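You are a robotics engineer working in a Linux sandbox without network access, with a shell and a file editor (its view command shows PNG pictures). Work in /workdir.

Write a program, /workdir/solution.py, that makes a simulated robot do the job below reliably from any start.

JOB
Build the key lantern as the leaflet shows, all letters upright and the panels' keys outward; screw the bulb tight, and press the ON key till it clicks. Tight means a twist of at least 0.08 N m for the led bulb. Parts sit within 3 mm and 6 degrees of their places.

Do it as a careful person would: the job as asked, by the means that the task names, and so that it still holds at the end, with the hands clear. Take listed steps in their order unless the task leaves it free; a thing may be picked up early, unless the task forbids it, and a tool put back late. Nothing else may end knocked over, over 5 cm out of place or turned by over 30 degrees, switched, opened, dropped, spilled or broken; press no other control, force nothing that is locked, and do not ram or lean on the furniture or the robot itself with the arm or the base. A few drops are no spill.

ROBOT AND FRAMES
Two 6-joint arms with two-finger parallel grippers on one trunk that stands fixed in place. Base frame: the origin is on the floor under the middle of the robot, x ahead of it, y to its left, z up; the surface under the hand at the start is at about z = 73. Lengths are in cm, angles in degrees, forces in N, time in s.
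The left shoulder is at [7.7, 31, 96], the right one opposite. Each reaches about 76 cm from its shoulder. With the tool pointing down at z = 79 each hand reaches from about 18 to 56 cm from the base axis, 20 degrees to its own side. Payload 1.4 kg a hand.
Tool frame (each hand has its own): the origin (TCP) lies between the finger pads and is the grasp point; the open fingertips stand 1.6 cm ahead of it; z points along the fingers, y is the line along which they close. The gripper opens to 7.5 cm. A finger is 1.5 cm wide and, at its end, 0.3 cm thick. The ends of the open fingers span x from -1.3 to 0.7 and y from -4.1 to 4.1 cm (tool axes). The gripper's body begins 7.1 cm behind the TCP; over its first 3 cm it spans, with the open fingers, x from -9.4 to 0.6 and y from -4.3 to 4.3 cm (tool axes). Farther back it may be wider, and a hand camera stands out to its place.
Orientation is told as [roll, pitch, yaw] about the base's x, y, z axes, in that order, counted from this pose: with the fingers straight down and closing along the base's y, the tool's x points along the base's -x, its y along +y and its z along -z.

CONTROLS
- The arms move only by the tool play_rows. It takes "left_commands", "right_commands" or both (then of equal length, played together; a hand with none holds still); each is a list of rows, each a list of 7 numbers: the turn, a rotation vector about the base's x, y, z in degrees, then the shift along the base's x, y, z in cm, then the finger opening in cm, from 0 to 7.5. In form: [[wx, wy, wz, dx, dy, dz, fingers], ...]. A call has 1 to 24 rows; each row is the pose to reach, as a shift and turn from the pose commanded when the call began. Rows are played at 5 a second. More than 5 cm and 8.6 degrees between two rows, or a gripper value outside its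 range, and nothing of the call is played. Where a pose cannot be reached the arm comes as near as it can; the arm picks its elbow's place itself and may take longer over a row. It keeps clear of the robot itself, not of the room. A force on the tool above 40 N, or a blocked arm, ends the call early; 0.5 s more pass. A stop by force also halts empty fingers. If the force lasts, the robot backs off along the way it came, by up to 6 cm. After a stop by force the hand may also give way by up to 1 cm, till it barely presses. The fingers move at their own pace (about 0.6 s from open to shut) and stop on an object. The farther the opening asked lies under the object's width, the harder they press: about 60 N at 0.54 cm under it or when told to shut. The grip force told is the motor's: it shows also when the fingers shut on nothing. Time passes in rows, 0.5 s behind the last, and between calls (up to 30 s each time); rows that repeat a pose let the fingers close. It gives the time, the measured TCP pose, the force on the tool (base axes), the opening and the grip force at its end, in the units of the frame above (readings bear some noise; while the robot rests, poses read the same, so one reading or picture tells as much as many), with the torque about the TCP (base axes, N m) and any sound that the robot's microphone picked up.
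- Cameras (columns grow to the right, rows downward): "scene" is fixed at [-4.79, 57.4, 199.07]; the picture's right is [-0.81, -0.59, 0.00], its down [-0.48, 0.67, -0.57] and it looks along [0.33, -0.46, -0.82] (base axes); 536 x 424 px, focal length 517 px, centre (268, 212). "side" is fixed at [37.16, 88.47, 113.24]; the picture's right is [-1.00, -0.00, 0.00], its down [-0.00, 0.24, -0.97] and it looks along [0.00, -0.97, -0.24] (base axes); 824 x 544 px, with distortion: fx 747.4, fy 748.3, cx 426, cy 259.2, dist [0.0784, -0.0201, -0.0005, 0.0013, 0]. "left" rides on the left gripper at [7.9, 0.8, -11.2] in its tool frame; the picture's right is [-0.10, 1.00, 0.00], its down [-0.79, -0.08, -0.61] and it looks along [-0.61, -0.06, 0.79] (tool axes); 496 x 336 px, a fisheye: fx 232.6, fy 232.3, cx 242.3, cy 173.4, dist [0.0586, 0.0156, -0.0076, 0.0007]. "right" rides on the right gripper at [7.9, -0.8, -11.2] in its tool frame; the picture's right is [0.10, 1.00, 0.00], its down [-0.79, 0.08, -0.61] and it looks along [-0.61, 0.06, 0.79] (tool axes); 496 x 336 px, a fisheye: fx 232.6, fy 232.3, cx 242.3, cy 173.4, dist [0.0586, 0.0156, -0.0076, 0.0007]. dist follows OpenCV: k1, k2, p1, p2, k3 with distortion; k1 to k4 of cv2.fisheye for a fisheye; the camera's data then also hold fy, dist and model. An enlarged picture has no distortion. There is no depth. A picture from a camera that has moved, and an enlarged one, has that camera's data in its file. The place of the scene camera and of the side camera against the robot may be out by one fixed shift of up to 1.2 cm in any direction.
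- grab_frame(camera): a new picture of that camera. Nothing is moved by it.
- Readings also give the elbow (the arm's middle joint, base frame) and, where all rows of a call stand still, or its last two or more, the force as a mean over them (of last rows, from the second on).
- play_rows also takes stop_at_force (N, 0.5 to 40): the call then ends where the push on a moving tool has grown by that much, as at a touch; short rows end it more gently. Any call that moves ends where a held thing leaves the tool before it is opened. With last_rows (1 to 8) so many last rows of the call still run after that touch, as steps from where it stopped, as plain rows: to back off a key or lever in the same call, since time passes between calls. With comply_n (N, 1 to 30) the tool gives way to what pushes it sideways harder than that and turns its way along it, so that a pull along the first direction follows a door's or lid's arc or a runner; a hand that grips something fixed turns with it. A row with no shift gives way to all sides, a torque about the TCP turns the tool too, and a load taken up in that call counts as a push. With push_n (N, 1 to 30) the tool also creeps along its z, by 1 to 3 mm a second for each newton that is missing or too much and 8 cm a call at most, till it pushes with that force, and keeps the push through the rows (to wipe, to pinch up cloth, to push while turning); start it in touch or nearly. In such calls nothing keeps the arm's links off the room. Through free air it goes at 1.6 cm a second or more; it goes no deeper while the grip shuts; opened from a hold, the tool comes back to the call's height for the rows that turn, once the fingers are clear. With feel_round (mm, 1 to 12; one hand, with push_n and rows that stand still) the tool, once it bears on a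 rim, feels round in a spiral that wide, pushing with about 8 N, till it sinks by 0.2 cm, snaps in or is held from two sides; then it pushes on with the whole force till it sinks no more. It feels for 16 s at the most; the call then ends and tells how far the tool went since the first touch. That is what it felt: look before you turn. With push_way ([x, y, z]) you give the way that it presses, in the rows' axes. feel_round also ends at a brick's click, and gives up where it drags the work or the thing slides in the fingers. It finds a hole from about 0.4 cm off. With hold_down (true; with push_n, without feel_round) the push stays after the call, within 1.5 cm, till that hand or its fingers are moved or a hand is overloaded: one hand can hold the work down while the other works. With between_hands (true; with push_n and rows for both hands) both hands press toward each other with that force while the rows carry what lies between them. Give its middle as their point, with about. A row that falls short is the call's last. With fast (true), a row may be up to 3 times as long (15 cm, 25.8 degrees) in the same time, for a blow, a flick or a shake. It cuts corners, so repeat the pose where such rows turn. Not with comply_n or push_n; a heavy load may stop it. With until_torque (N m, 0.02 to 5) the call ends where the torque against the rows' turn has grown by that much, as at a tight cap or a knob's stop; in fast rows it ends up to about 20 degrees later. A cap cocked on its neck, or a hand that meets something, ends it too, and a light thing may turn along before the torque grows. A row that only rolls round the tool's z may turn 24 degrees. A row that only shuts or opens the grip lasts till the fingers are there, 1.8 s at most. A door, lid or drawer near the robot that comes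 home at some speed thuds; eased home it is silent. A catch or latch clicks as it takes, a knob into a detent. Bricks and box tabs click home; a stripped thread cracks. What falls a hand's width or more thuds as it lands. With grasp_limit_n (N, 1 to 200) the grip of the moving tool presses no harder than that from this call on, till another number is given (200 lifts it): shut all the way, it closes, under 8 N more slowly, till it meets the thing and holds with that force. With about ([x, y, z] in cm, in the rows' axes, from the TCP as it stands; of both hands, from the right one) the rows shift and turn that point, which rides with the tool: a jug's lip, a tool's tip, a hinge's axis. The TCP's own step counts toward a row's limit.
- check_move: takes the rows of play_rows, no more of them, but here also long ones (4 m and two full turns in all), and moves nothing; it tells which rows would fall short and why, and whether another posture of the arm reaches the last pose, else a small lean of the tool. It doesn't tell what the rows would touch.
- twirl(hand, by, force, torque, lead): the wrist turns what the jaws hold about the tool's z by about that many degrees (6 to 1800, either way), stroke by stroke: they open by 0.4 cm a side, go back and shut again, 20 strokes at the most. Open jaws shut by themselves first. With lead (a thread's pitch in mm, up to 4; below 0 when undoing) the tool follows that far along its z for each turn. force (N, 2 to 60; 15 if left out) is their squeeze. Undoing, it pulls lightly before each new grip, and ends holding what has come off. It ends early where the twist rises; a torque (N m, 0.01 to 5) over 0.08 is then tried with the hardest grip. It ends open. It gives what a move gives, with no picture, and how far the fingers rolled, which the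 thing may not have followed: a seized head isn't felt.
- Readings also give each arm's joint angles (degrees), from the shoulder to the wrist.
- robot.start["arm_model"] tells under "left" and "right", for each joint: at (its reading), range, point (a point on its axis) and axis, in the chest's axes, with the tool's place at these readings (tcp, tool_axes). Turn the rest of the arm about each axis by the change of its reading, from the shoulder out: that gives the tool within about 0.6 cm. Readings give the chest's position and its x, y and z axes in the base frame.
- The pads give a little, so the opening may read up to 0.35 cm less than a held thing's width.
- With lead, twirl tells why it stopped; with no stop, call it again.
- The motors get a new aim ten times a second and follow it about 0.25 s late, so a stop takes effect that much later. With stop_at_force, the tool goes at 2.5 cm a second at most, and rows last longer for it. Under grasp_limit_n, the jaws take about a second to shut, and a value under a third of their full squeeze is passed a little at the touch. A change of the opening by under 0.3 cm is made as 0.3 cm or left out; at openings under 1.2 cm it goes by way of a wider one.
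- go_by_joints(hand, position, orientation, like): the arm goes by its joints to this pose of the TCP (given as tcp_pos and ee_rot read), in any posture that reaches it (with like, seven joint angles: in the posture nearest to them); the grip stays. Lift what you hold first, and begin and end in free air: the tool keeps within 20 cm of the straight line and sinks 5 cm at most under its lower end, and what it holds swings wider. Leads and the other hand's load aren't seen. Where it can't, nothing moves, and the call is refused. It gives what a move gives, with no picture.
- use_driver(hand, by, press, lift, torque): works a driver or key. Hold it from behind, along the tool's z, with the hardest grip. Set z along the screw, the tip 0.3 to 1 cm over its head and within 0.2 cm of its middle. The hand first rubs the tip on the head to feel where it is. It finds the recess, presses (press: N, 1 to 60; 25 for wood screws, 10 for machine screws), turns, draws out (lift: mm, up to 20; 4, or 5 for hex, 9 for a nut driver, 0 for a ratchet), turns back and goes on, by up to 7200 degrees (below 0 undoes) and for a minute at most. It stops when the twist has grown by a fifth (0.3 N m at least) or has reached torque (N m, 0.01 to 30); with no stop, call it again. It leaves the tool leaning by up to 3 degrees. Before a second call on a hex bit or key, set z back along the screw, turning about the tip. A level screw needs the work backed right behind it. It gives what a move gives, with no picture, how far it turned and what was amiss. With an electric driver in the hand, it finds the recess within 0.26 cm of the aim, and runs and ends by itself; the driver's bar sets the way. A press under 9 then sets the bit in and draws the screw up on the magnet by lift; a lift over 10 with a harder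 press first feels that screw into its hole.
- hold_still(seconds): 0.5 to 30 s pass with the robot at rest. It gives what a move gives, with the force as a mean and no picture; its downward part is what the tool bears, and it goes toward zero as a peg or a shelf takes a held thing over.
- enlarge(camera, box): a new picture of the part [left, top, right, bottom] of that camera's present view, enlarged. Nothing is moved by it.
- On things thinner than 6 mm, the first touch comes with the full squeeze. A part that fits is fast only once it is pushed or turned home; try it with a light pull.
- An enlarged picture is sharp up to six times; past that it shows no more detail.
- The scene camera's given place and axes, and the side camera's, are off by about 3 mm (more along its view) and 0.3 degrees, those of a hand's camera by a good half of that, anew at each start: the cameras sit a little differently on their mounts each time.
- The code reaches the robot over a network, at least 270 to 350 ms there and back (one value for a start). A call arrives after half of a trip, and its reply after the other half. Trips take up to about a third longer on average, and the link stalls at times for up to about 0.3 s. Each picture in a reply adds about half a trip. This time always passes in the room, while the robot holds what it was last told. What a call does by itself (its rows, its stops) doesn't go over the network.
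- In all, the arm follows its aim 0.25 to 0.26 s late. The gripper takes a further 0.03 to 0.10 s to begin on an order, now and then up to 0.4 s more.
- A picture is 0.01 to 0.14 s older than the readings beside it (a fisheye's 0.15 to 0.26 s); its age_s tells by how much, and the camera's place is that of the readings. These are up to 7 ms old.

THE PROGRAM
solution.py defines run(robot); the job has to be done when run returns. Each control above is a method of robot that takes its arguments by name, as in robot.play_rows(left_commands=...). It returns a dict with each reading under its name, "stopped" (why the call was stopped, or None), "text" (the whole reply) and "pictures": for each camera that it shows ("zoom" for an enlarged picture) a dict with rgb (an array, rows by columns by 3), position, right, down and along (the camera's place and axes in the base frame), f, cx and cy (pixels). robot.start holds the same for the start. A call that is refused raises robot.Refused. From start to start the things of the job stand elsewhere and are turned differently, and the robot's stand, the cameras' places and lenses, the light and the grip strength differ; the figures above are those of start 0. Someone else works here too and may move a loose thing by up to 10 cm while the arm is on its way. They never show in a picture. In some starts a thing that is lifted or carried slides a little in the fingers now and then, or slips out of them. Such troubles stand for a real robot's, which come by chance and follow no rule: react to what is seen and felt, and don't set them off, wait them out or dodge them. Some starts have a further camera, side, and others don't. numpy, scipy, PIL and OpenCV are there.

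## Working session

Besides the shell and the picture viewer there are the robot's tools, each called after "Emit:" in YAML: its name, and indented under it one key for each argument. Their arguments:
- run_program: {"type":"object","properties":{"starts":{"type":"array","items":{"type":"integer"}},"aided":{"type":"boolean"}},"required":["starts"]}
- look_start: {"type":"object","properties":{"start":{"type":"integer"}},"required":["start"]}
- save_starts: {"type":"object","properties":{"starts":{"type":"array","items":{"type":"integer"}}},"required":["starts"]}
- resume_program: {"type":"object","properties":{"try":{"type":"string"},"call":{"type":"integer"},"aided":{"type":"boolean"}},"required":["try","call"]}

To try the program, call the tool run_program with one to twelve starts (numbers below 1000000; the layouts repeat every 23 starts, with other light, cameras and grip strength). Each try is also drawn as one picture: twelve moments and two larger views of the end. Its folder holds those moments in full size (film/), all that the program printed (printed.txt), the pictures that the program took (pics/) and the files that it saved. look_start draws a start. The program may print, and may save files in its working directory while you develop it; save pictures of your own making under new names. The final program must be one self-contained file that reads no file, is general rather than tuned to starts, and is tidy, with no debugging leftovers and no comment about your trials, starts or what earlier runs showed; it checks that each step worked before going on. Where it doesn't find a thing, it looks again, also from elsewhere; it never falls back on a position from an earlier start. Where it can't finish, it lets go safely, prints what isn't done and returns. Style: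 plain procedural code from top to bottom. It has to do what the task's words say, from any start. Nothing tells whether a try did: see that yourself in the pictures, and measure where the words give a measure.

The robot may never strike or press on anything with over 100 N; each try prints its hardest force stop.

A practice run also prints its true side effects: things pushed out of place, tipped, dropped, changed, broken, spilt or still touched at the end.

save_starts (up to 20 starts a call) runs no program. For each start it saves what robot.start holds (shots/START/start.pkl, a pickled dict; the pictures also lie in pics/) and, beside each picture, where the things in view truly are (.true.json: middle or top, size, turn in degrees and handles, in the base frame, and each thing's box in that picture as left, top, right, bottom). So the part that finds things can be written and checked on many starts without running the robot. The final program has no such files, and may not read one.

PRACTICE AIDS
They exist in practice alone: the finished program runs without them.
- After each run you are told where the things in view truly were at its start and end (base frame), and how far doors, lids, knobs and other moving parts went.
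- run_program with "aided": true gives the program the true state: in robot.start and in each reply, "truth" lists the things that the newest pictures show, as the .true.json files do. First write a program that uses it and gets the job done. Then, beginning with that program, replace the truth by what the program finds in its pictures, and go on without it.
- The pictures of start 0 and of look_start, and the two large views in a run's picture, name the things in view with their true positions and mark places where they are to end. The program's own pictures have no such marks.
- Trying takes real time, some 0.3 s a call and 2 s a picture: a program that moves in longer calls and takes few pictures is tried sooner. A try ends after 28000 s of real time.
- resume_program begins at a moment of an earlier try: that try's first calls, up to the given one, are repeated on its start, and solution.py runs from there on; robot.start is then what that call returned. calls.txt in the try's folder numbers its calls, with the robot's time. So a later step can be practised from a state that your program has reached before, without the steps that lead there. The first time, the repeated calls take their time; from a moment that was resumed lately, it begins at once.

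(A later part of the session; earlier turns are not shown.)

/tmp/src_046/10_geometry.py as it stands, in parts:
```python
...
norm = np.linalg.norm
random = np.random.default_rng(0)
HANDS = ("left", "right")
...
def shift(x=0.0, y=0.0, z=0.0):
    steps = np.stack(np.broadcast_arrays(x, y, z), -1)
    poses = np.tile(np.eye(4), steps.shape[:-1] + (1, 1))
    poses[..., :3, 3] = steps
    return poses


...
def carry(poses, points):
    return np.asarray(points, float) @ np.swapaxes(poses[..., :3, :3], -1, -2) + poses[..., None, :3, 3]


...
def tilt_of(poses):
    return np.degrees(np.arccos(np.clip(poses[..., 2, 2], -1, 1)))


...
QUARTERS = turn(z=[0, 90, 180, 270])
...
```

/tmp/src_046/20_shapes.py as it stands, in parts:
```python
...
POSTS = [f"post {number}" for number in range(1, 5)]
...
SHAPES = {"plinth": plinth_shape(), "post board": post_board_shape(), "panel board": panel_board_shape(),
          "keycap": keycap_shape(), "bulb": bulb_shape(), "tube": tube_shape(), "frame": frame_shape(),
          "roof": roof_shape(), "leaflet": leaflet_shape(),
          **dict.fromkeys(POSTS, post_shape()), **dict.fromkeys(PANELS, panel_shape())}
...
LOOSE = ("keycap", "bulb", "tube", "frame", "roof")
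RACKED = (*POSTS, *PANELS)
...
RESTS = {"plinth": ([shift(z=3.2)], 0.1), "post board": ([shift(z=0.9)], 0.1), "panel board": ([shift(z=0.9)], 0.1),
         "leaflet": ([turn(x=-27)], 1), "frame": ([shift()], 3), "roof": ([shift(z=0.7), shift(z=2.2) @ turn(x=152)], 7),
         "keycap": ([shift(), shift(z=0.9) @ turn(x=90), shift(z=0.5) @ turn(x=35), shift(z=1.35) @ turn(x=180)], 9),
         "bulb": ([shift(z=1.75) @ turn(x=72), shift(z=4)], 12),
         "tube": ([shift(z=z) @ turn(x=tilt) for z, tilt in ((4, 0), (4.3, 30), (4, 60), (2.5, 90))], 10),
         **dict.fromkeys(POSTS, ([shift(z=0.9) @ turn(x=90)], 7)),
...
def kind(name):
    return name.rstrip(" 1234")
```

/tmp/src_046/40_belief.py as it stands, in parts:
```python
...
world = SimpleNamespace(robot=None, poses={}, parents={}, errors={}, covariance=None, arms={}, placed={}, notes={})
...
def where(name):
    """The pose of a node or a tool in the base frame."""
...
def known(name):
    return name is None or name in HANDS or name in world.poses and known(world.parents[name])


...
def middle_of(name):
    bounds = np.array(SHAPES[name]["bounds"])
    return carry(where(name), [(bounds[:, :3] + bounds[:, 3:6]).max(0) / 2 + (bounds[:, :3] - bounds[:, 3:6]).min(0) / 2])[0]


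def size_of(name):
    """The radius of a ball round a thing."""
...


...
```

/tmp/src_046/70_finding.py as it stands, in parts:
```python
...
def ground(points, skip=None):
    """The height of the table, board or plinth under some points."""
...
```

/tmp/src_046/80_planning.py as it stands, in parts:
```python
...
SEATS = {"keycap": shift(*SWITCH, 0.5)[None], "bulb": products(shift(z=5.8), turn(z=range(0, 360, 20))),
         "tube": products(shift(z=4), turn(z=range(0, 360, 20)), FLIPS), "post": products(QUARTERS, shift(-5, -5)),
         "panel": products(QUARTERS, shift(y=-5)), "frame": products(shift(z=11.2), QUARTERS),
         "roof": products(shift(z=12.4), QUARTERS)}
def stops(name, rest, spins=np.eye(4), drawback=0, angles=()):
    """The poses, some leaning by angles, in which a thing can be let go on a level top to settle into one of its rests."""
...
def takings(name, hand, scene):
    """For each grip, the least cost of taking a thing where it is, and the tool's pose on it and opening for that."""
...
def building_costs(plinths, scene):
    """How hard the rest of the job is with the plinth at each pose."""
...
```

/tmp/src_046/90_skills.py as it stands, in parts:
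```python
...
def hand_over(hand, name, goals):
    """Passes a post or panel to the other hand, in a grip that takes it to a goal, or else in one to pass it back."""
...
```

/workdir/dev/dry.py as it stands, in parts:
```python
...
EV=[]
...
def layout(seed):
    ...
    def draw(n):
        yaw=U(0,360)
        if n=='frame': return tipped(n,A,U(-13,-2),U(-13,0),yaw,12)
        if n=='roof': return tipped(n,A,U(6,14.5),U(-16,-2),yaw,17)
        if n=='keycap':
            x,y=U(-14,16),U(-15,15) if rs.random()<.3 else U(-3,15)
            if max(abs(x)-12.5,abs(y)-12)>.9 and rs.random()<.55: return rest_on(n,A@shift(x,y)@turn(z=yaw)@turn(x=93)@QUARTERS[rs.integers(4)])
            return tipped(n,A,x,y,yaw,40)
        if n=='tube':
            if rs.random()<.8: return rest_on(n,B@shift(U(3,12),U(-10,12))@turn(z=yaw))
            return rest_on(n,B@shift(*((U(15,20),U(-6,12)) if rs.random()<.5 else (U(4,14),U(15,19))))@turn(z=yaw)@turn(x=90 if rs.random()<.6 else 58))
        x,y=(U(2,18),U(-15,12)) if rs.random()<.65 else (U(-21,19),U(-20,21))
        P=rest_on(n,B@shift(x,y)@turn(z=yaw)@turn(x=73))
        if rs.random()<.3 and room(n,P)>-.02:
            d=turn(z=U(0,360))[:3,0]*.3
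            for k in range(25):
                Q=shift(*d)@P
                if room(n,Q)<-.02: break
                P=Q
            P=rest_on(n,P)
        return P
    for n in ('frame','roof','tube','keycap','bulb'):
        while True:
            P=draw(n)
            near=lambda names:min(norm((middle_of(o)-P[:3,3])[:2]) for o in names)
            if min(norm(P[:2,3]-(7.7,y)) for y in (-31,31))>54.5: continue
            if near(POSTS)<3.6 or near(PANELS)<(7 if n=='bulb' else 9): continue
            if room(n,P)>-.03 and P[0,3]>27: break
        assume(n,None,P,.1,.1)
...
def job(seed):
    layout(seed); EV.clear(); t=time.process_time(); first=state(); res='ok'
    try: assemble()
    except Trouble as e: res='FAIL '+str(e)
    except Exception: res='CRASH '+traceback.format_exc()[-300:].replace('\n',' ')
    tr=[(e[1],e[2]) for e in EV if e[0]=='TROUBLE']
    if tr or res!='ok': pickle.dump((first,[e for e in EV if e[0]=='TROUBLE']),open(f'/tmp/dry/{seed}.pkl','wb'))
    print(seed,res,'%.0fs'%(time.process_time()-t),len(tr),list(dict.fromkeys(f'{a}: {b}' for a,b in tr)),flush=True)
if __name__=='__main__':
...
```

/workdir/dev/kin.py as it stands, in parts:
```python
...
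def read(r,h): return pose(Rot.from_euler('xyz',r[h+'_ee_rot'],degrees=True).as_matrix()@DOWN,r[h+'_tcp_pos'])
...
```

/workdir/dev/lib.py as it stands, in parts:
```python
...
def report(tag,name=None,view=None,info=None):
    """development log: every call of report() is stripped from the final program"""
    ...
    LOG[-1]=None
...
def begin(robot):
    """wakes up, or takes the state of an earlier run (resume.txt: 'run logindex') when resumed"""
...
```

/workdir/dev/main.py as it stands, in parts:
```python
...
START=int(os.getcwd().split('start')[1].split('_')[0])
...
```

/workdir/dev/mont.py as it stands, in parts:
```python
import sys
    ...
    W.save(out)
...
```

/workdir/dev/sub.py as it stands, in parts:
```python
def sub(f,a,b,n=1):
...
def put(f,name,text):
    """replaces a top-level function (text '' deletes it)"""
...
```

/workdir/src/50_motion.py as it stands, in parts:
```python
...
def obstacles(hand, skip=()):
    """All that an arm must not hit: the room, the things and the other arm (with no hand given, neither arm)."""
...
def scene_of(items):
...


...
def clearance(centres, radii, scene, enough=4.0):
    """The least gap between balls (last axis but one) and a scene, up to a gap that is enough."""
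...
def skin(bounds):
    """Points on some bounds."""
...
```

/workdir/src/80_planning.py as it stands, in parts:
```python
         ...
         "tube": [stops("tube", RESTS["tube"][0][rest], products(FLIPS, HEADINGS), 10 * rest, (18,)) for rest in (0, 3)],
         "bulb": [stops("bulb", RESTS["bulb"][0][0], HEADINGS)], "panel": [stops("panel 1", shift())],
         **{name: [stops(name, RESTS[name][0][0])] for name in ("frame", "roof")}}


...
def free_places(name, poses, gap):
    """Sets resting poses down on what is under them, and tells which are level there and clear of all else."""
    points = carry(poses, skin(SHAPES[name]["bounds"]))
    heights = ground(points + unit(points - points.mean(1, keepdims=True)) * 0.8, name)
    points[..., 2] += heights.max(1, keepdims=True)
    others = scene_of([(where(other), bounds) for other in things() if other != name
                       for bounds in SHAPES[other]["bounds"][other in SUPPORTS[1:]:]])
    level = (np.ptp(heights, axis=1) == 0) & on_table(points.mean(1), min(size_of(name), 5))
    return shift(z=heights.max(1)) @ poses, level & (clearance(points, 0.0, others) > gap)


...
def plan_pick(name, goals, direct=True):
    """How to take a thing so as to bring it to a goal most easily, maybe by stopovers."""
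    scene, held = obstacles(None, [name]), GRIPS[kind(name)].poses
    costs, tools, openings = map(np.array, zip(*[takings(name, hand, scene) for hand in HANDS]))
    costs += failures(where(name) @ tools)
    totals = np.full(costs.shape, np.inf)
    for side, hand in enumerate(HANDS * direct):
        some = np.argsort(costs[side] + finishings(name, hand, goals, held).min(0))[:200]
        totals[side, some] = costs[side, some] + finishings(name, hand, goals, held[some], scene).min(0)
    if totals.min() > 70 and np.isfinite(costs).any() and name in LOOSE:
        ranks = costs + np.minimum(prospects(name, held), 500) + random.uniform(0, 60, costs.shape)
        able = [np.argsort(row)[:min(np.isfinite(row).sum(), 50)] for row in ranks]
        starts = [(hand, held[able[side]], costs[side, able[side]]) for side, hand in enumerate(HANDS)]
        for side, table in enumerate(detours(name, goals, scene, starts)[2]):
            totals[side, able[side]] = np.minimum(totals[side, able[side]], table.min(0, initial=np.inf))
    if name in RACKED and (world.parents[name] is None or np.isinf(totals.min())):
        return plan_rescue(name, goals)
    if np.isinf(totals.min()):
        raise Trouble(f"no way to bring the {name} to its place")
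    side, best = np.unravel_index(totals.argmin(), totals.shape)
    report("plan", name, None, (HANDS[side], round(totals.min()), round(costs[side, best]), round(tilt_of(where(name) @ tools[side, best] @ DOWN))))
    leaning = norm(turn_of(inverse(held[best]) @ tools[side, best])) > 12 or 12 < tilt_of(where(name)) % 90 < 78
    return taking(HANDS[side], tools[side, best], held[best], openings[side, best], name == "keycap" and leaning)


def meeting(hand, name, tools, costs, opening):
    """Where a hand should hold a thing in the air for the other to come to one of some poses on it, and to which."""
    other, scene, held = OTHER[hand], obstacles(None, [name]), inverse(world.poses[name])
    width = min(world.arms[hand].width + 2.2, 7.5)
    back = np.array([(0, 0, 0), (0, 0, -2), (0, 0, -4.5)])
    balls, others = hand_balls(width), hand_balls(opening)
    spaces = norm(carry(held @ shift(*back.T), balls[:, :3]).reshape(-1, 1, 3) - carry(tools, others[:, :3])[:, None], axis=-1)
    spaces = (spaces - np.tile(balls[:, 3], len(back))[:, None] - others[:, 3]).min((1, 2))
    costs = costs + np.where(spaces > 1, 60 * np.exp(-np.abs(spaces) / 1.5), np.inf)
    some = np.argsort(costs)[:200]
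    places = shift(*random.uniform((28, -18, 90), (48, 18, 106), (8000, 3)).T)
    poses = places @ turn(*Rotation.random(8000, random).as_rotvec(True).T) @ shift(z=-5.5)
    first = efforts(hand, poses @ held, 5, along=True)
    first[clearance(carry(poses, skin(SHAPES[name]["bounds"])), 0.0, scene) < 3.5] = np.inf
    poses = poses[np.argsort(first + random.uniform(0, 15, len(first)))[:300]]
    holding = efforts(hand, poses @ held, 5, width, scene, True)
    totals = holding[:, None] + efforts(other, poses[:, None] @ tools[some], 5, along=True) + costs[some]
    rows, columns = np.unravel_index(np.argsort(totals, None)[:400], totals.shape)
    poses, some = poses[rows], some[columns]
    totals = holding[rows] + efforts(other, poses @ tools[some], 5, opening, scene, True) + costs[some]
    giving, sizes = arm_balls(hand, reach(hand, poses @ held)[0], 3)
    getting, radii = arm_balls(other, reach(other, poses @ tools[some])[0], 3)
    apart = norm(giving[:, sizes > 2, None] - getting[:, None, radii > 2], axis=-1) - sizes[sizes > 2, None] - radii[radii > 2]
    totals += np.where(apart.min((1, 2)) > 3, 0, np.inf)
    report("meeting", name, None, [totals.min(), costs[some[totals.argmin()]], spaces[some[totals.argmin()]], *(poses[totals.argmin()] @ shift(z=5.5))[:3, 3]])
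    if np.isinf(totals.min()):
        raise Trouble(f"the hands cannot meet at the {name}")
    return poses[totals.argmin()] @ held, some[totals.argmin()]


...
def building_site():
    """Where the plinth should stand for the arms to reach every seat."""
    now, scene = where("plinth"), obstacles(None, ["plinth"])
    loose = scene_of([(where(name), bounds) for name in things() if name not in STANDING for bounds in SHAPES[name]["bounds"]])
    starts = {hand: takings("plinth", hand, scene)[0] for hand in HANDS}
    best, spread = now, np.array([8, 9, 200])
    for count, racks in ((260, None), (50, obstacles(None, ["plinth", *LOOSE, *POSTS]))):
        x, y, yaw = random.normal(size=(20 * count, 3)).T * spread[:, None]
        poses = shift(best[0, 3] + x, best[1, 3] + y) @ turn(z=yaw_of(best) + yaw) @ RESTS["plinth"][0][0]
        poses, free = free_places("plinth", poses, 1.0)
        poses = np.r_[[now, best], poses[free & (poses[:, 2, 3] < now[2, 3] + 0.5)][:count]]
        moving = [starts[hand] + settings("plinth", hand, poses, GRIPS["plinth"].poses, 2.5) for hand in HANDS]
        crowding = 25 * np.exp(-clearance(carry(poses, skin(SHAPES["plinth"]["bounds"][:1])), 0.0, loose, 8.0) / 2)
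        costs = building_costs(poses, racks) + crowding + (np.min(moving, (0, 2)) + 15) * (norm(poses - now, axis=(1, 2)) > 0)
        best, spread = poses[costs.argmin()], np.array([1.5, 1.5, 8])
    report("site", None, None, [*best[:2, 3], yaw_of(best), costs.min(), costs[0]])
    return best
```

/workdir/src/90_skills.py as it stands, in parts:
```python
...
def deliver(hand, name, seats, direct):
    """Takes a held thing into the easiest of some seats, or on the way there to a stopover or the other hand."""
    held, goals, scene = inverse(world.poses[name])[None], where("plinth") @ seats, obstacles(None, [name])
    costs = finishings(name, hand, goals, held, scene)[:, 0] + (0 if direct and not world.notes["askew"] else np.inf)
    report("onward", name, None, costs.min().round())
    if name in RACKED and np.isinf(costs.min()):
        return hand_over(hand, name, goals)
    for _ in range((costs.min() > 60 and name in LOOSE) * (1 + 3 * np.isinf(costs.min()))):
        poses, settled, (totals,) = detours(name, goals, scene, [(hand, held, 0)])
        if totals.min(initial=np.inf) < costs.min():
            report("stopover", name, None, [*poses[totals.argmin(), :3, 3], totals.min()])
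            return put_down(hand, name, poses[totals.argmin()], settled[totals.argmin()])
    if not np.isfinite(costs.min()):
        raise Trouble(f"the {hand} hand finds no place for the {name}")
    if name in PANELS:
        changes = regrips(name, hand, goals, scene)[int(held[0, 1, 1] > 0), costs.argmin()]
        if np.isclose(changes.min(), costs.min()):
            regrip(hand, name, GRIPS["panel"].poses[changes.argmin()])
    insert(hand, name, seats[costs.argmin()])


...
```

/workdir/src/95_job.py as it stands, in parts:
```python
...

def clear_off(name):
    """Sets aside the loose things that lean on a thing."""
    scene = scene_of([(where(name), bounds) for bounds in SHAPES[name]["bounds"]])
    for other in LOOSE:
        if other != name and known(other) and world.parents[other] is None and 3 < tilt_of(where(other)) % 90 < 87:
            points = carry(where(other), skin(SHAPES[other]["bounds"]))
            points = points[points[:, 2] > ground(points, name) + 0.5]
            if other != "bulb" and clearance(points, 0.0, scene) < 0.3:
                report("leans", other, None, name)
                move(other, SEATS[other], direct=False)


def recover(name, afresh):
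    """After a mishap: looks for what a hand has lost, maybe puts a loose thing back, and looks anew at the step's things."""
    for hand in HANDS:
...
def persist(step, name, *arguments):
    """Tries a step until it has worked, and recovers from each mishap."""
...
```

```bash
sleep 560; cat /tmp/dry_a.txt /tmp/dry_b.txt | grep -v ' 0 \[\]'; cat /tmp/dry_a.txt /tmp/dry_b.txt | wc -l; cd /workdir; cat src/60_vision.py src/70_finding.py | tail -c +28990
```

```text
134 FAIL no way to bring the keycap to its place 25s 9 ['keycap: no way to bring the keycap to its place']
164 ok 24s 1 ['panel 2: no place to change the grip on the panel 2']
176 FAIL no way to bring the keycap to its place 23s 9 ['keycap: no way to bring the keycap to its place']
105 FAIL no way to bring the bulb to its place 22s 9 ['bulb: no way to bring the bulb to its place']
119 FAIL no way to bring the keycap to its place 17s 9 ['keycap: no way to bring the keycap to its place']
137 ok 18s 1 ['panel 1: no place to change the grip on the panel 1']
145 FAIL no way to bring the keycap to its place 15s 9 ['keycap: no way to bring the keycap to its place']
179 FAIL no way to bring the keycap to its place 15s 9 ['keycap: no way to bring the keycap to its place']
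207 FAIL no way to bring the bulb to its place 18s 9 ['bulb: no way to bring the bulb to its place']
119
 shift(), 0, 0)
    for name, x, yaw in zip(POSTS, (-8.4, -2.8, 2.8, 8.4), (180, 90, 180, 270)):
        assume(name, "post board", shift(x, 8.73, 2.05) @ turn(z=yaw), 0.7, 0.1)
    for name, y in zip(PANELS, PANEL_ROWS):
        assume(name, "panel board", shift(-5, y) @ turn(x=2), 1.0, 0.12)
    for board in SUPPORTS[1:]:
        forget(board)


def review(view, skip=None):
    """Fits every standing or lying thing that a picture shows, and returns the names of those that fit."""
    return [name for name in things() if world.parents[name] is None and name not in ("leaflet", skip)
            and confirm(view, [name] + [child for child in children(name) if child != skip], 0.55)]


def share_shown(view, name):
    """How much of a thing lies in a picture with nothing else in front of it."""
    points = carry(where(name), skin(SHAPES[name]["bounds"]))
    seen = carry(inverse(where(CAMERAS[view["hand"]])), points)
    at = project(view, seen)
    inside = (seen[:, 2] > 3) & (at > 0).all(1) & (at < view["rgb"].shape[1::-1]).all(1)
    return np.mean(inside & in_sight(view["hand"], points, skip=[name] + children(name)))


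def look_round(hand, skip):
    """Makes sure that nobody has moved the things that stand or lie near a hand."""
    view = photograph(hand)
    for name in things():
        near = norm((middle_of(name) - where(hand)[:3, 3])[:2]) < 18 + size_of(name)
        if near and world.parents[name] is None and name not in ("leaflet", skip) and share_shown(view, name) > 0.4:
            saved = snapshot()
            quality, evidence = match(view, [name] + children(name))
            restore(saved)
            report("round", name, view, [share_shown(view, name), quality, evidence])
            if quality < 0.35 and np.isfinite(evidence) and world.notes["moved"].count(name) < 2:
                world.notes["moved"].append(name)
                raise Trouble(f"the {name} has been moved")


def find(names, first="right"):
    """Looks over the table with both hands, from other places each round, until the things are found."""
    for attempt in range(4):
        for hand in sorted(HANDS, key=lambda hand: hand != first):
            for far, bearing, pitch in STATIONS + random.normal(size=STATIONS.shape) * (2, 12, 0) * (attempt > 1):
                if all(map(known, names)):
                    break
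                park(OTHER[hand])
                travel(hand, station(hand, far, bearing, pitch), 7.5 * (attempt % 3 < 2))
                view = photograph(hand)
                review(view)
                report("wide", hand, view)
                for name in names:
                    if not known(name) and (name in STANDING or all(map(known, SUPPORTS))):
                        search(view, name)
    missing = [name for name in names if not known(name)]
    if missing:
        raise Trouble("cannot find the " + ", ".join(missing))


def nearer_hand(point):
    return HANDS[int(point[1] < 0)]


def resting(name):
    """The pose believed of a thing, and other ways in which it could rest there."""
    if size_of(name) > 5.5:
        return shift(z=(0, -1, 1) if name in RACKED else [0]) @ where(name)
    poses = products(HEADINGS, np.array(RESTS[name][0]))
    poses[:, :3, 3] += middle_of(name) - carry(poses, carry(inverse(where(name)), [middle_of(name)]))[:, 0]
    return np.r_[[where(name)], poses]


def close_view(name, towards=(0, 0, 1)):
    """Takes a camera to a thing and returns an enlarged picture of it."""
    middle = middle_of(name)
    hand = min(HANDS, key=lambda hand: (hand != nearer_hand(middle)) + 2 * (bool(load_of(hand)) and abs(middle[1]) < 20))
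    park(OTHER[hand])
    points = carry(where(name), skin(SHAPES[name]["bounds"]))
    points += unit(points - middle) * 0.5 + (0, 0, 0.5)
    go_and_view(hand, middle, 19 + size_of(name), towards, points, [name] + children(name))
    return photograph(hand, middle, size_of(name) + 2.5)


def examine(name):
    """Makes sure on a close picture how a thing lies, and seeks it anew if it is gone."""
    for attempt in range(8):
        if not known(name):
            find([name])
        middle, parent, least = middle_of(name), world.parents[name], (0.78 if name in RACKED else 0.72) - 0.03 * attempt
        view = close_view(name, carry(turn(z=110 * attempt), [(-0.35, -0.25, 1)])[0])
        review(view, name)
        if parent:
            saved, quality = snapshot(), refit(view, name, 1.0, 0.15)
            if quality > 0.55 and norm((middle_of(name) - middle) * (1, 1, 0.2 if parent == "plinth" else 1)) < 0.6:
                return
            restore(saved)
        else:
            quality = identify(view, name, resting(name))
            if quality > least and name in RACKED:
                view = close_view(name, carry(turn(z=110 * attempt + 130), [(-0.5, -0.4, 1)])[0])
                quality = refit(view, name, 1.5, 0.2) + 0.03
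            if quality > least and share_shown(view, name) > 0.6 - 0.06 * attempt:
                if name not in STANDING:
                    lay_down(name)
                return
            if quality > 0.5:
                continue
        if attempt % 2:
            forget(name)
            if not search(photograph(view["hand"]), name):
                find([name], nearer_hand(middle))
    raise Trouble(f"cannot make out how the {name} lies")


def stripe(view, name, quarter):
    """How surely one face of a post shows the dark stripe of a groove, or below zero that it shows none."""
    face = where(name) @ quarter
    points = carry(face, [(0.9, y, z) for y in (-0.58, 0, 0.58) for z in np.linspace(3, 10.8, 12)])
    left, middle, right = np.log(sampled(view, view["rgb"], points)[:, 1] + 8.0).reshape(3, -1)
    seen = in_sight(view["hand"], points, skip=[name]).reshape(3, -1).all(0)
    facing = unit(where(CAMERAS[view["hand"]])[:3, 3] - points.mean(0)) @ face[:3, 0]
    return (facing > 0.25) * np.clip((np.minimum(left, right) - middle) / 0.2 - 0.5, -1, 1)[seen].sum()


def rack_view(board, side):
    """A close picture of a board's rack from its front and one side, with all in it fitted."""
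    for _ in range(3):
        view = close_view(board, where(board)[:3, :3] @ (side, -0.6, 1))
        if confirm(view, [board] + children(board), 0.55):
            return view
        examine(board)
    raise Trouble(f"cannot make out the rack on the {board}")


def read_posts():
    """Looks which way the posts' grooves face."""
    stripes = np.zeros((4, 4))
    for side in (-0.5, 0.5):
        view = rack_view("post board", side)
        stripes += [[stripe(view, name, quarter) for quarter in QUARTERS] for name in POSTS]
    for name, scores in zip(POSTS, stripes + np.roll(stripes, -1, 1)):
        assume(name, "post board", world.poses[name] @ QUARTERS[np.argmax(scores + (6, 0, 0, 0))], 0.7, 0.1)
    report("posts", None, view, stripes.round().astype(int).tolist())


def read_panels():
    """Looks which way the panels' keys face, and which two panels are red."""
    hand, redness = rack_view("panel board", 0)["hand"], {}
    for name in PANELS:
        view, saved, pose = photograph(hand, middle_of(name) + (0, 0, 2), 6), snapshot(), where(name)
        lead = recognise(view, name, pose @ QUARTERS[::2], 0.7, 0.1, "panel board")[2]
        if lead < 8:
            restore(saved)
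        keys = carry(where(name), [(x, -0.8, z) for x in (-2.9, -1, 1, 2.9) for z in (5.5, 7.5, 8.1)])
        redness[name] = np.average(tones_at(view, keys)[:, 0], weights=0.01 + in_sight(hand, keys, skip=[name]))
        report("rack", name, view, [lead, redness[name], norm(turn_of(inverse(pose) @ where(name)))])
    world.notes["red"] = sorted(PANELS, key=redness.get)[2:]
```

```bash
cd /workdir/dev; export OMP_NUM_THREADS=1; python3 top.py 134 176 119 145 179 105 207; python3 ../dev/mont.py 1 0.7 ../m.png 2>/dev/null; true
```

```text
134 keycap no way to bring the keycap to its place None [ 59.51 -15.05  73.7 ] 0
176 keycap no way to bring the keycap to its place None [ 36.32 -22.29  74.6 ] 0
119 keycap no way to bring the keycap to its place None [ 62.16 -29.25  74.19] 33
145 keycap no way to bring the keycap to its place None [ 59.84 -23.86  74.32] 39
179 keycap no way to bring the keycap to its place None [ 61.73 -27.72  73.87] 10
105 bulb no way to bring the bulb to its place None [50.12 25.18 75.31] 73
207 bulb no way to bring the bulb to its place None [44.97  0.71 74.41] 73
```

View /workdir/m.png

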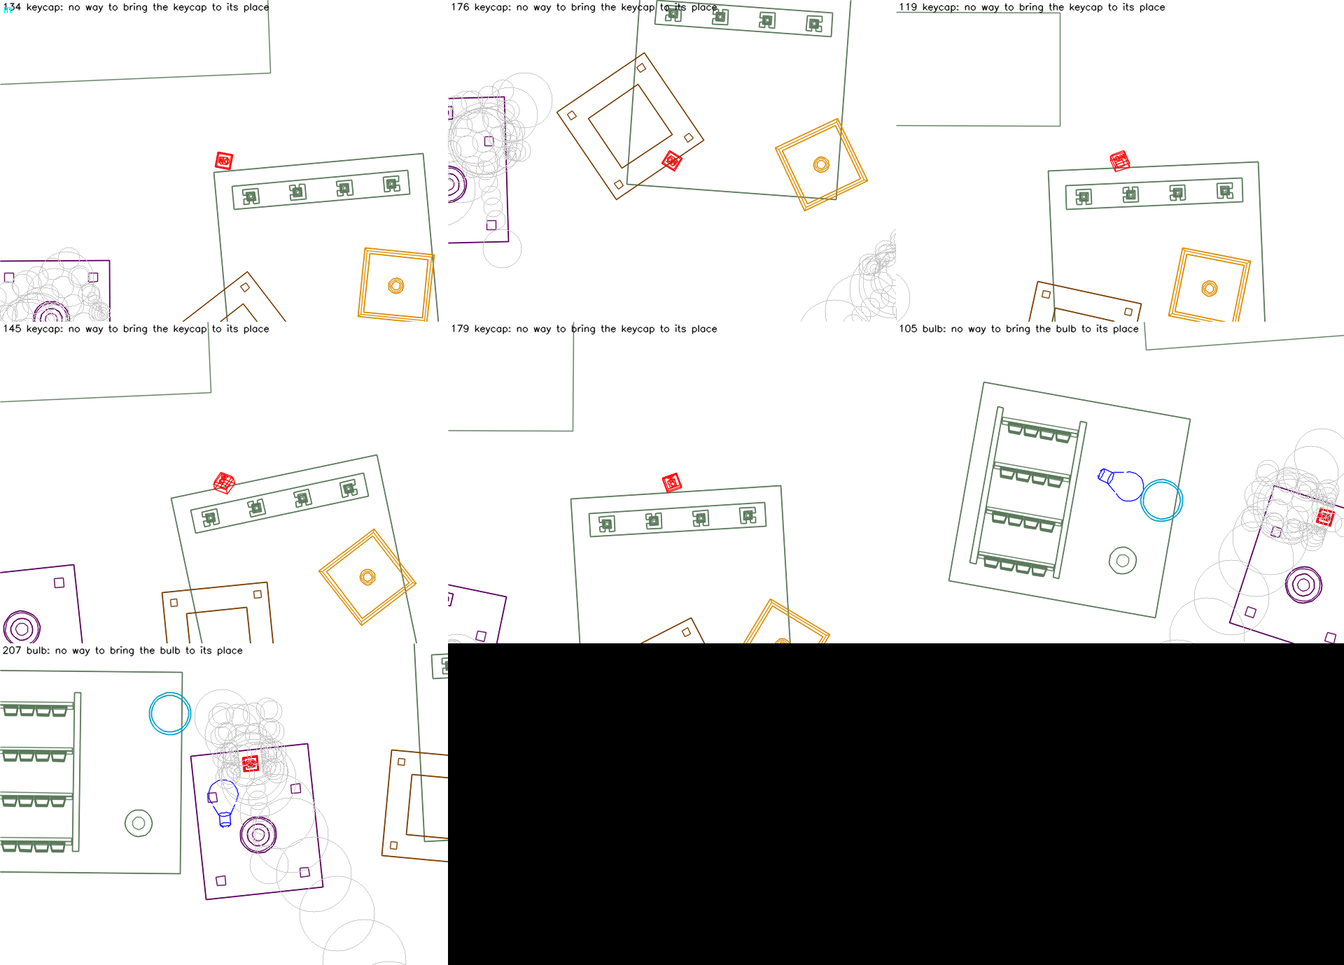

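```bash
cd /workdir/dev; cat sub.py; cat > /tmp/e.py <<'E'
from sub import *
sub('80','''    points[..., 2] += heights.max(1, keepdims=True)
    others = scene_of(''','''    points[..., 2] += heights.max(1, keepdims=True)
    inward = (points.mean(1, keepdims=True) - points) * (1, 1, 0)
    filled = np.concatenate([points + share * inward for share in np.arange(0, 0.9, 3 / size_of(name))], 1)
    others = scene_of(''')
sub('80',"level & (clearance(points, 0.0, others) > gap)","level & (clearance(filled, 0.0, others) > gap)")
sub('80','''        costs = building_costs(poses, racks) + crowding + (np.min(moving, (0, 2)) + 15) * (norm(poses - now, axis=(1, 2)) > 0)
''','''        costs = np.where(norm(poses - now, axis=(1, 2)) > 0, np.min(moving, (0, 2)) + 15, 0)
        costs += building_costs(poses, racks) + crowding
''')
sub('80','''"panel": [stops("panel 1", shift())],
''','''"panel": [stops("panel 1", shift())],
         "post": [stops("post 1", RESTS["post 1"][0][0], QUARTERS, 0, (8,))],
''')
sub('80','''np.isfinite(costs).any() and name in LOOSE:''','''np.isfinite(costs).any() and (name in LOOSE or not direct):''')
sub('80','''def meeting(hand, name''','''def barriers(name):
    """The fewest loose things and posts that have to go before a hand can get at a loose thing, if that helps."""
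    def barred(gone):
        return all(np.isinf(takings(name, hand, obstacles(None, [name, *gone]))[0]).all() for hand in HANDS)

    distances = {other: norm((middle_of(other) - middle_of(name))[:2]) for other in (*LOOSE, *POSTS)
                 if other != name and known(other) and world.parents[other] in (None, "post board")}
    gone = sorted((other for other in distances if distances[other] < 20), key=distances.get)
    if name not in LOOSE or not barred([]) or barred(gone):
        return []
    for other in gone[::-1]:
        if not barred(set(gone) - {other}):
            gone.remove(other)
    return gone


def meeting(hand, name''')
sub('90','''    if name in RACKED and np.isinf(costs.min()):
        return hand_over(hand, name, goals)
    for _ in range((costs.min() > 60 and name in LOOSE) * (1 + 3 * np.isinf(costs.min()))):''','''    if name in RACKED and direct and np.isinf(costs.min()):
        return hand_over(hand, name, goals)
    for _ in range(4 if np.isinf(costs.min()) else int(costs.min() > 60 and name in LOOSE)):''')
put('95','clear_off','''def clear_off(name):
    """Sets aside the loose things that lean on a thing, and then whatever keeps the hands from it."""
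    scene = scene_of([(where(name), bounds) for bounds in SHAPES[name]["bounds"]])
    for other in LOOSE:
        if other != name and known(other) and world.parents[other] is None and 3 < tilt_of(where(other)) % 90 < 87:
            points = carry(where(other), skin(SHAPES[other]["bounds"]))
            points = points[points[:, 2] > ground(points, name) + 0.5]
            if other != "bulb" and clearance(points, 0.0, scene) < 0.3:
                report("leans", other, None, name)
                persist(move, other, SEATS[other], False)
    for other in barriers(name):
        report("bars", other, None, name)
        persist(move, other, SEATS[kind(other)], False)
''')
E
PYTHONPATH=. python3 /tmp/e.py; python3 - <<'E'
s=open('/workdir/dev/dry.py').read()
s=s.replace("""list(dict.fromkeys(f'{a}: {b}' for a,b in tr)),flush""","""list(dict.fromkeys(f'{a}: {b}' for a,b in tr)),*[e[1] for e in EV if e[0]=='bars'],flush""")
s=s.replace("""            if near(POSTS)<3.6 or""","""            if n=='keycap' and near(['frame'])<7.5: continue
            if near(POSTS)<3.6 or""")
open('/workdir/dev/dry.py','w').write(s)
E
export OMP_NUM_THREADS=1; (python3 dry.py - 134 119 105 > /tmp/dry_a.txt 2>&1 &) ; python3 dry.py - 145 179 207 > /tmp/dry_b.txt 2>&1; sleep 20; cat /tmp/dry_a.txt /tmp/dry_b.txt
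```

```text
def sub(f,a,b,n=1):
    import glob
    f=glob.glob('/workdir/src/'+f+'*')[0] if f[0].isdigit() else f
    s=open(f).read(); assert a in s,(f,a); open(f,'w').write(s.replace(a,b) if n==0 else s.replace(a,b,n))
def put(f,name,text):
    """replaces a top-level function (text '' deletes it)"""
    import glob,re
    f=glob.glob('/workdir/src/'+f+'*')[0]; s=open(f).read(); i=s.index('def '+name+'('); m=re.search(r'\n\n\n(?=\S)',s[i:]); j=i+m.end() if m else len(s)
    open(f,'w').write((s[:i]+(text.strip('\n')+'\n\n\n' if text else '')+s[j:]).rstrip('\n')+'\n')
134 ok 31s 0 [] post 1
119 ok 28s 0 [] post 2
105 ok 34s 0 [] tube
145 ok 33s 0 [] post 1
179 ok 29s 0 [] post 2
207 ok 20s 0 []
```

```bash
cd /workdir/dev; cat main.py; python3 - <<'E'
s=open('/workdir/dev/dry.py').read()
s=s.replace("""            x,y=U(-14,16),U(-15,15) if rs.random()<.3 else U(-3,15)
""","""            x,y=U(-14,16),U(-15,15) if rs.random()<.3 else U(-3,15)
            if seed>=5000: x,y=U(-11,11),U(4,15)
""")
s=s.replace("if near(POSTS)<3.6 or","if near(POSTS)<3.6*(seed<5000) or")
open('/workdir/dev/dry.py','w').write(s)
E
export OMP_NUM_THREADS=1; (python3 dry.py 5000 5030 2 > /tmp/dry_a.txt 2>&1 &) ; timeout 560 python3 dry.py 5001 5030 2 > /tmp/dry_b.txt 2>&1; sleep 10; cat /tmp/dry_a.txt /tmp/dry_b.txt
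```

```text
import sys,os; sys.path.insert(0,'/workdir/dev')
import lib
from lib import *
import traceback
START=int(os.getcwd().split('start')[1].split('_')[0])
RNG=np.random.default_rng(START)
def hooks(todo):
    """things in todo slip out once, somewhere on their way to the plinth"""
    old_insert,old_drive=lib.insert,lib.drive; armed=[]
    def insert2(hand,name,seat):
        if name in todo: todo.remove(name); armed.append(name)
        old_insert(hand,name,seat)
    def drive2(hand,path,opening=None,learn=False):
        if armed and armed[0] in children(hand):
            name=armed.pop(); k=int(RNG.integers(2,max(len(path)-2,3))); old_drive(hand,path[:k]); w=world.arms[hand].width
            report('INJECT',name,None,[float(k),len(path),*middle_of(name)])
            play(hand,[world.arms[hand].aim]*4,w+(2.0 if name in PANELS else 1.0)); play(hand,[world.arms[hand].aim]*4,0)
            raise Trouble('INJECTED drop')
        old_drive(hand,path,opening,learn)
    lib.insert,lib.drive=insert2,drive2
def record(name,seen):
    hand=world.parents[name]; under=middle_of(name); forget(name)
    report('fall0',name,photograph(hand),under)
    truth=world.robot.hold_still(seconds=0.5).get('truth') or world.notes['reply']['truth']
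    c=[t for t in truth if kind(name)+'|' in t['name']+'|' and all(norm(np.subtract(t['centre'],q))>1.2 for q in seen+[mid(n) for n in things() if n!='leaflet'])]
    if not c: report('nofall',name); return
    t=min(c,key=lambda t:norm(np.subtract(t['centre'],under)[:2])); p=np.array(t['centre']); seen.append(p); report('truth',name,None,t)
    for towards in ((-0.35,-0.25,1),(-0.2,0.45,1)):
        h=nearer_hand(p); park(OTHER[h]); go_and_view(h,p,26,towards,p[None]+square(3,1.5))
        v=photograph(h); review(v); report('fallwide',name,v,t); report('fallzoom',name,photograph(h,p,9.7),t)
def falls():
    fill_racks(); persist(survey,'plinth'); persist(place_plinth,'plinth'); persist(install,'tube',SEATS['tube']); seen=[]
    for names in (POSTS,PANELS):
        order=least_pairing(direct_costs(names,where('plinth')[None])[0],seats_allowed(names))[0]
        for row,name in enumerate(names):
            try: install(name,SEATS[kind(name)][[order[row]]])
            except Trouble as e:
                if 'INJECT' in str(e): record(name,seen)
                else: report('TROUBLE',name,None,str(e)); return
def run(robot):
    todo={' '.join(l.split()[1:]) for l in open('/workdir/drops.txt') if l.split()[:1]==[str(START)]}
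    if START//1000==5: todo={*POSTS[2:],*PANELS}
    hooks(todo)
    if START//1000==6:
        old=lib.install
        def install2(name,seats):
            if name!='keycap': raise SystemError('enough')
            old(name,seats)
        lib.install=install2
    resumed=begin(robot); t=time.process_time()
    try:
        if START//1000==5 and not resumed: falls()
        elif not resumed: build()
        else:
            if not os.path.exists('/workdir/site'): world.notes.setdefault('site',where('plinth'))
            assemble()
    except Trouble as e: print(e)
    except SystemError: pass
    except Exception: print(traceback.format_exc()[-400:])
    try:
        for h in HANDS: park(h)
    except Exception: print('no park')
    print('cpu',round(time.process_time()-t),'placed',len(world.placed))
5000 ok 29s 0 [] post 1
5002 ok 22s 0 []
5004 ok 21s 0 []
5006 ok 20s 0 []
5008 ok 21s 0 []
5010 ok 22s 0 []
5012 ok 33s 0 []
5014 ok 22s 0 []
5016 ok 26s 0 []
5018 ok 33s 0 [] post 3 post 4
5020 ok 16s 0 []
5022 ok 19s 0 []
5024 ok 17s 0 []
5026 FAIL no way to bring the keycap to its place 26s 9 ['keycap: no way to bring the keycap to its place']
5028 ok 26s 0 [] post 4 post 3
5001 ok 20s 0 []
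5003 ok 26s 0 [] post 4
5005 ok 24s 0 []
5007 ok 25s 0 [] post 2
5009 ok 27s 0 [] tube
5011 ok 21s 0 []
5013 ok 24s 0 []
5015 ok 19s 0 []
5017 ok 32s 0 [] post 1 tube
5019 ok 25s 0 []
5021 ok 30s 0 []
5023 ok 24s 0 [] post 4
5025 ok 24s 0 []
5027 ok 27s 0 []
5029 ok 19s 0 []
```

```bash
cd /workdir/dev; python3 - <<'E'
s=open('/workdir/dev/main.py').read()
s=s.replace("""    resumed=begin(robot)""","""    if START//1000==7:
        old_b=lib.barriers; fake={'keycap':[POSTS[START%4]]+[POSTS[(START+1)%4]]*(START%3==0),'bulb':['tube']*(START%2)}
        lib.barriers=lambda name: fake.pop(name,None) or old_b(name)
    resumed=begin(robot)""")
open('/workdir/dev/main.py','w').write(s)
E
export OMP_NUM_THREADS=1; python3 top.py 5026; cd ..; cp dev/main.py solution.py; cat resume.txt 2>/dev/null
```

```text
5026 keycap no way to bring the keycap to its place None [ 59.52 -36.25  74.6 ] 0
029_start5 50
029_start2 79
029_start1 65
```

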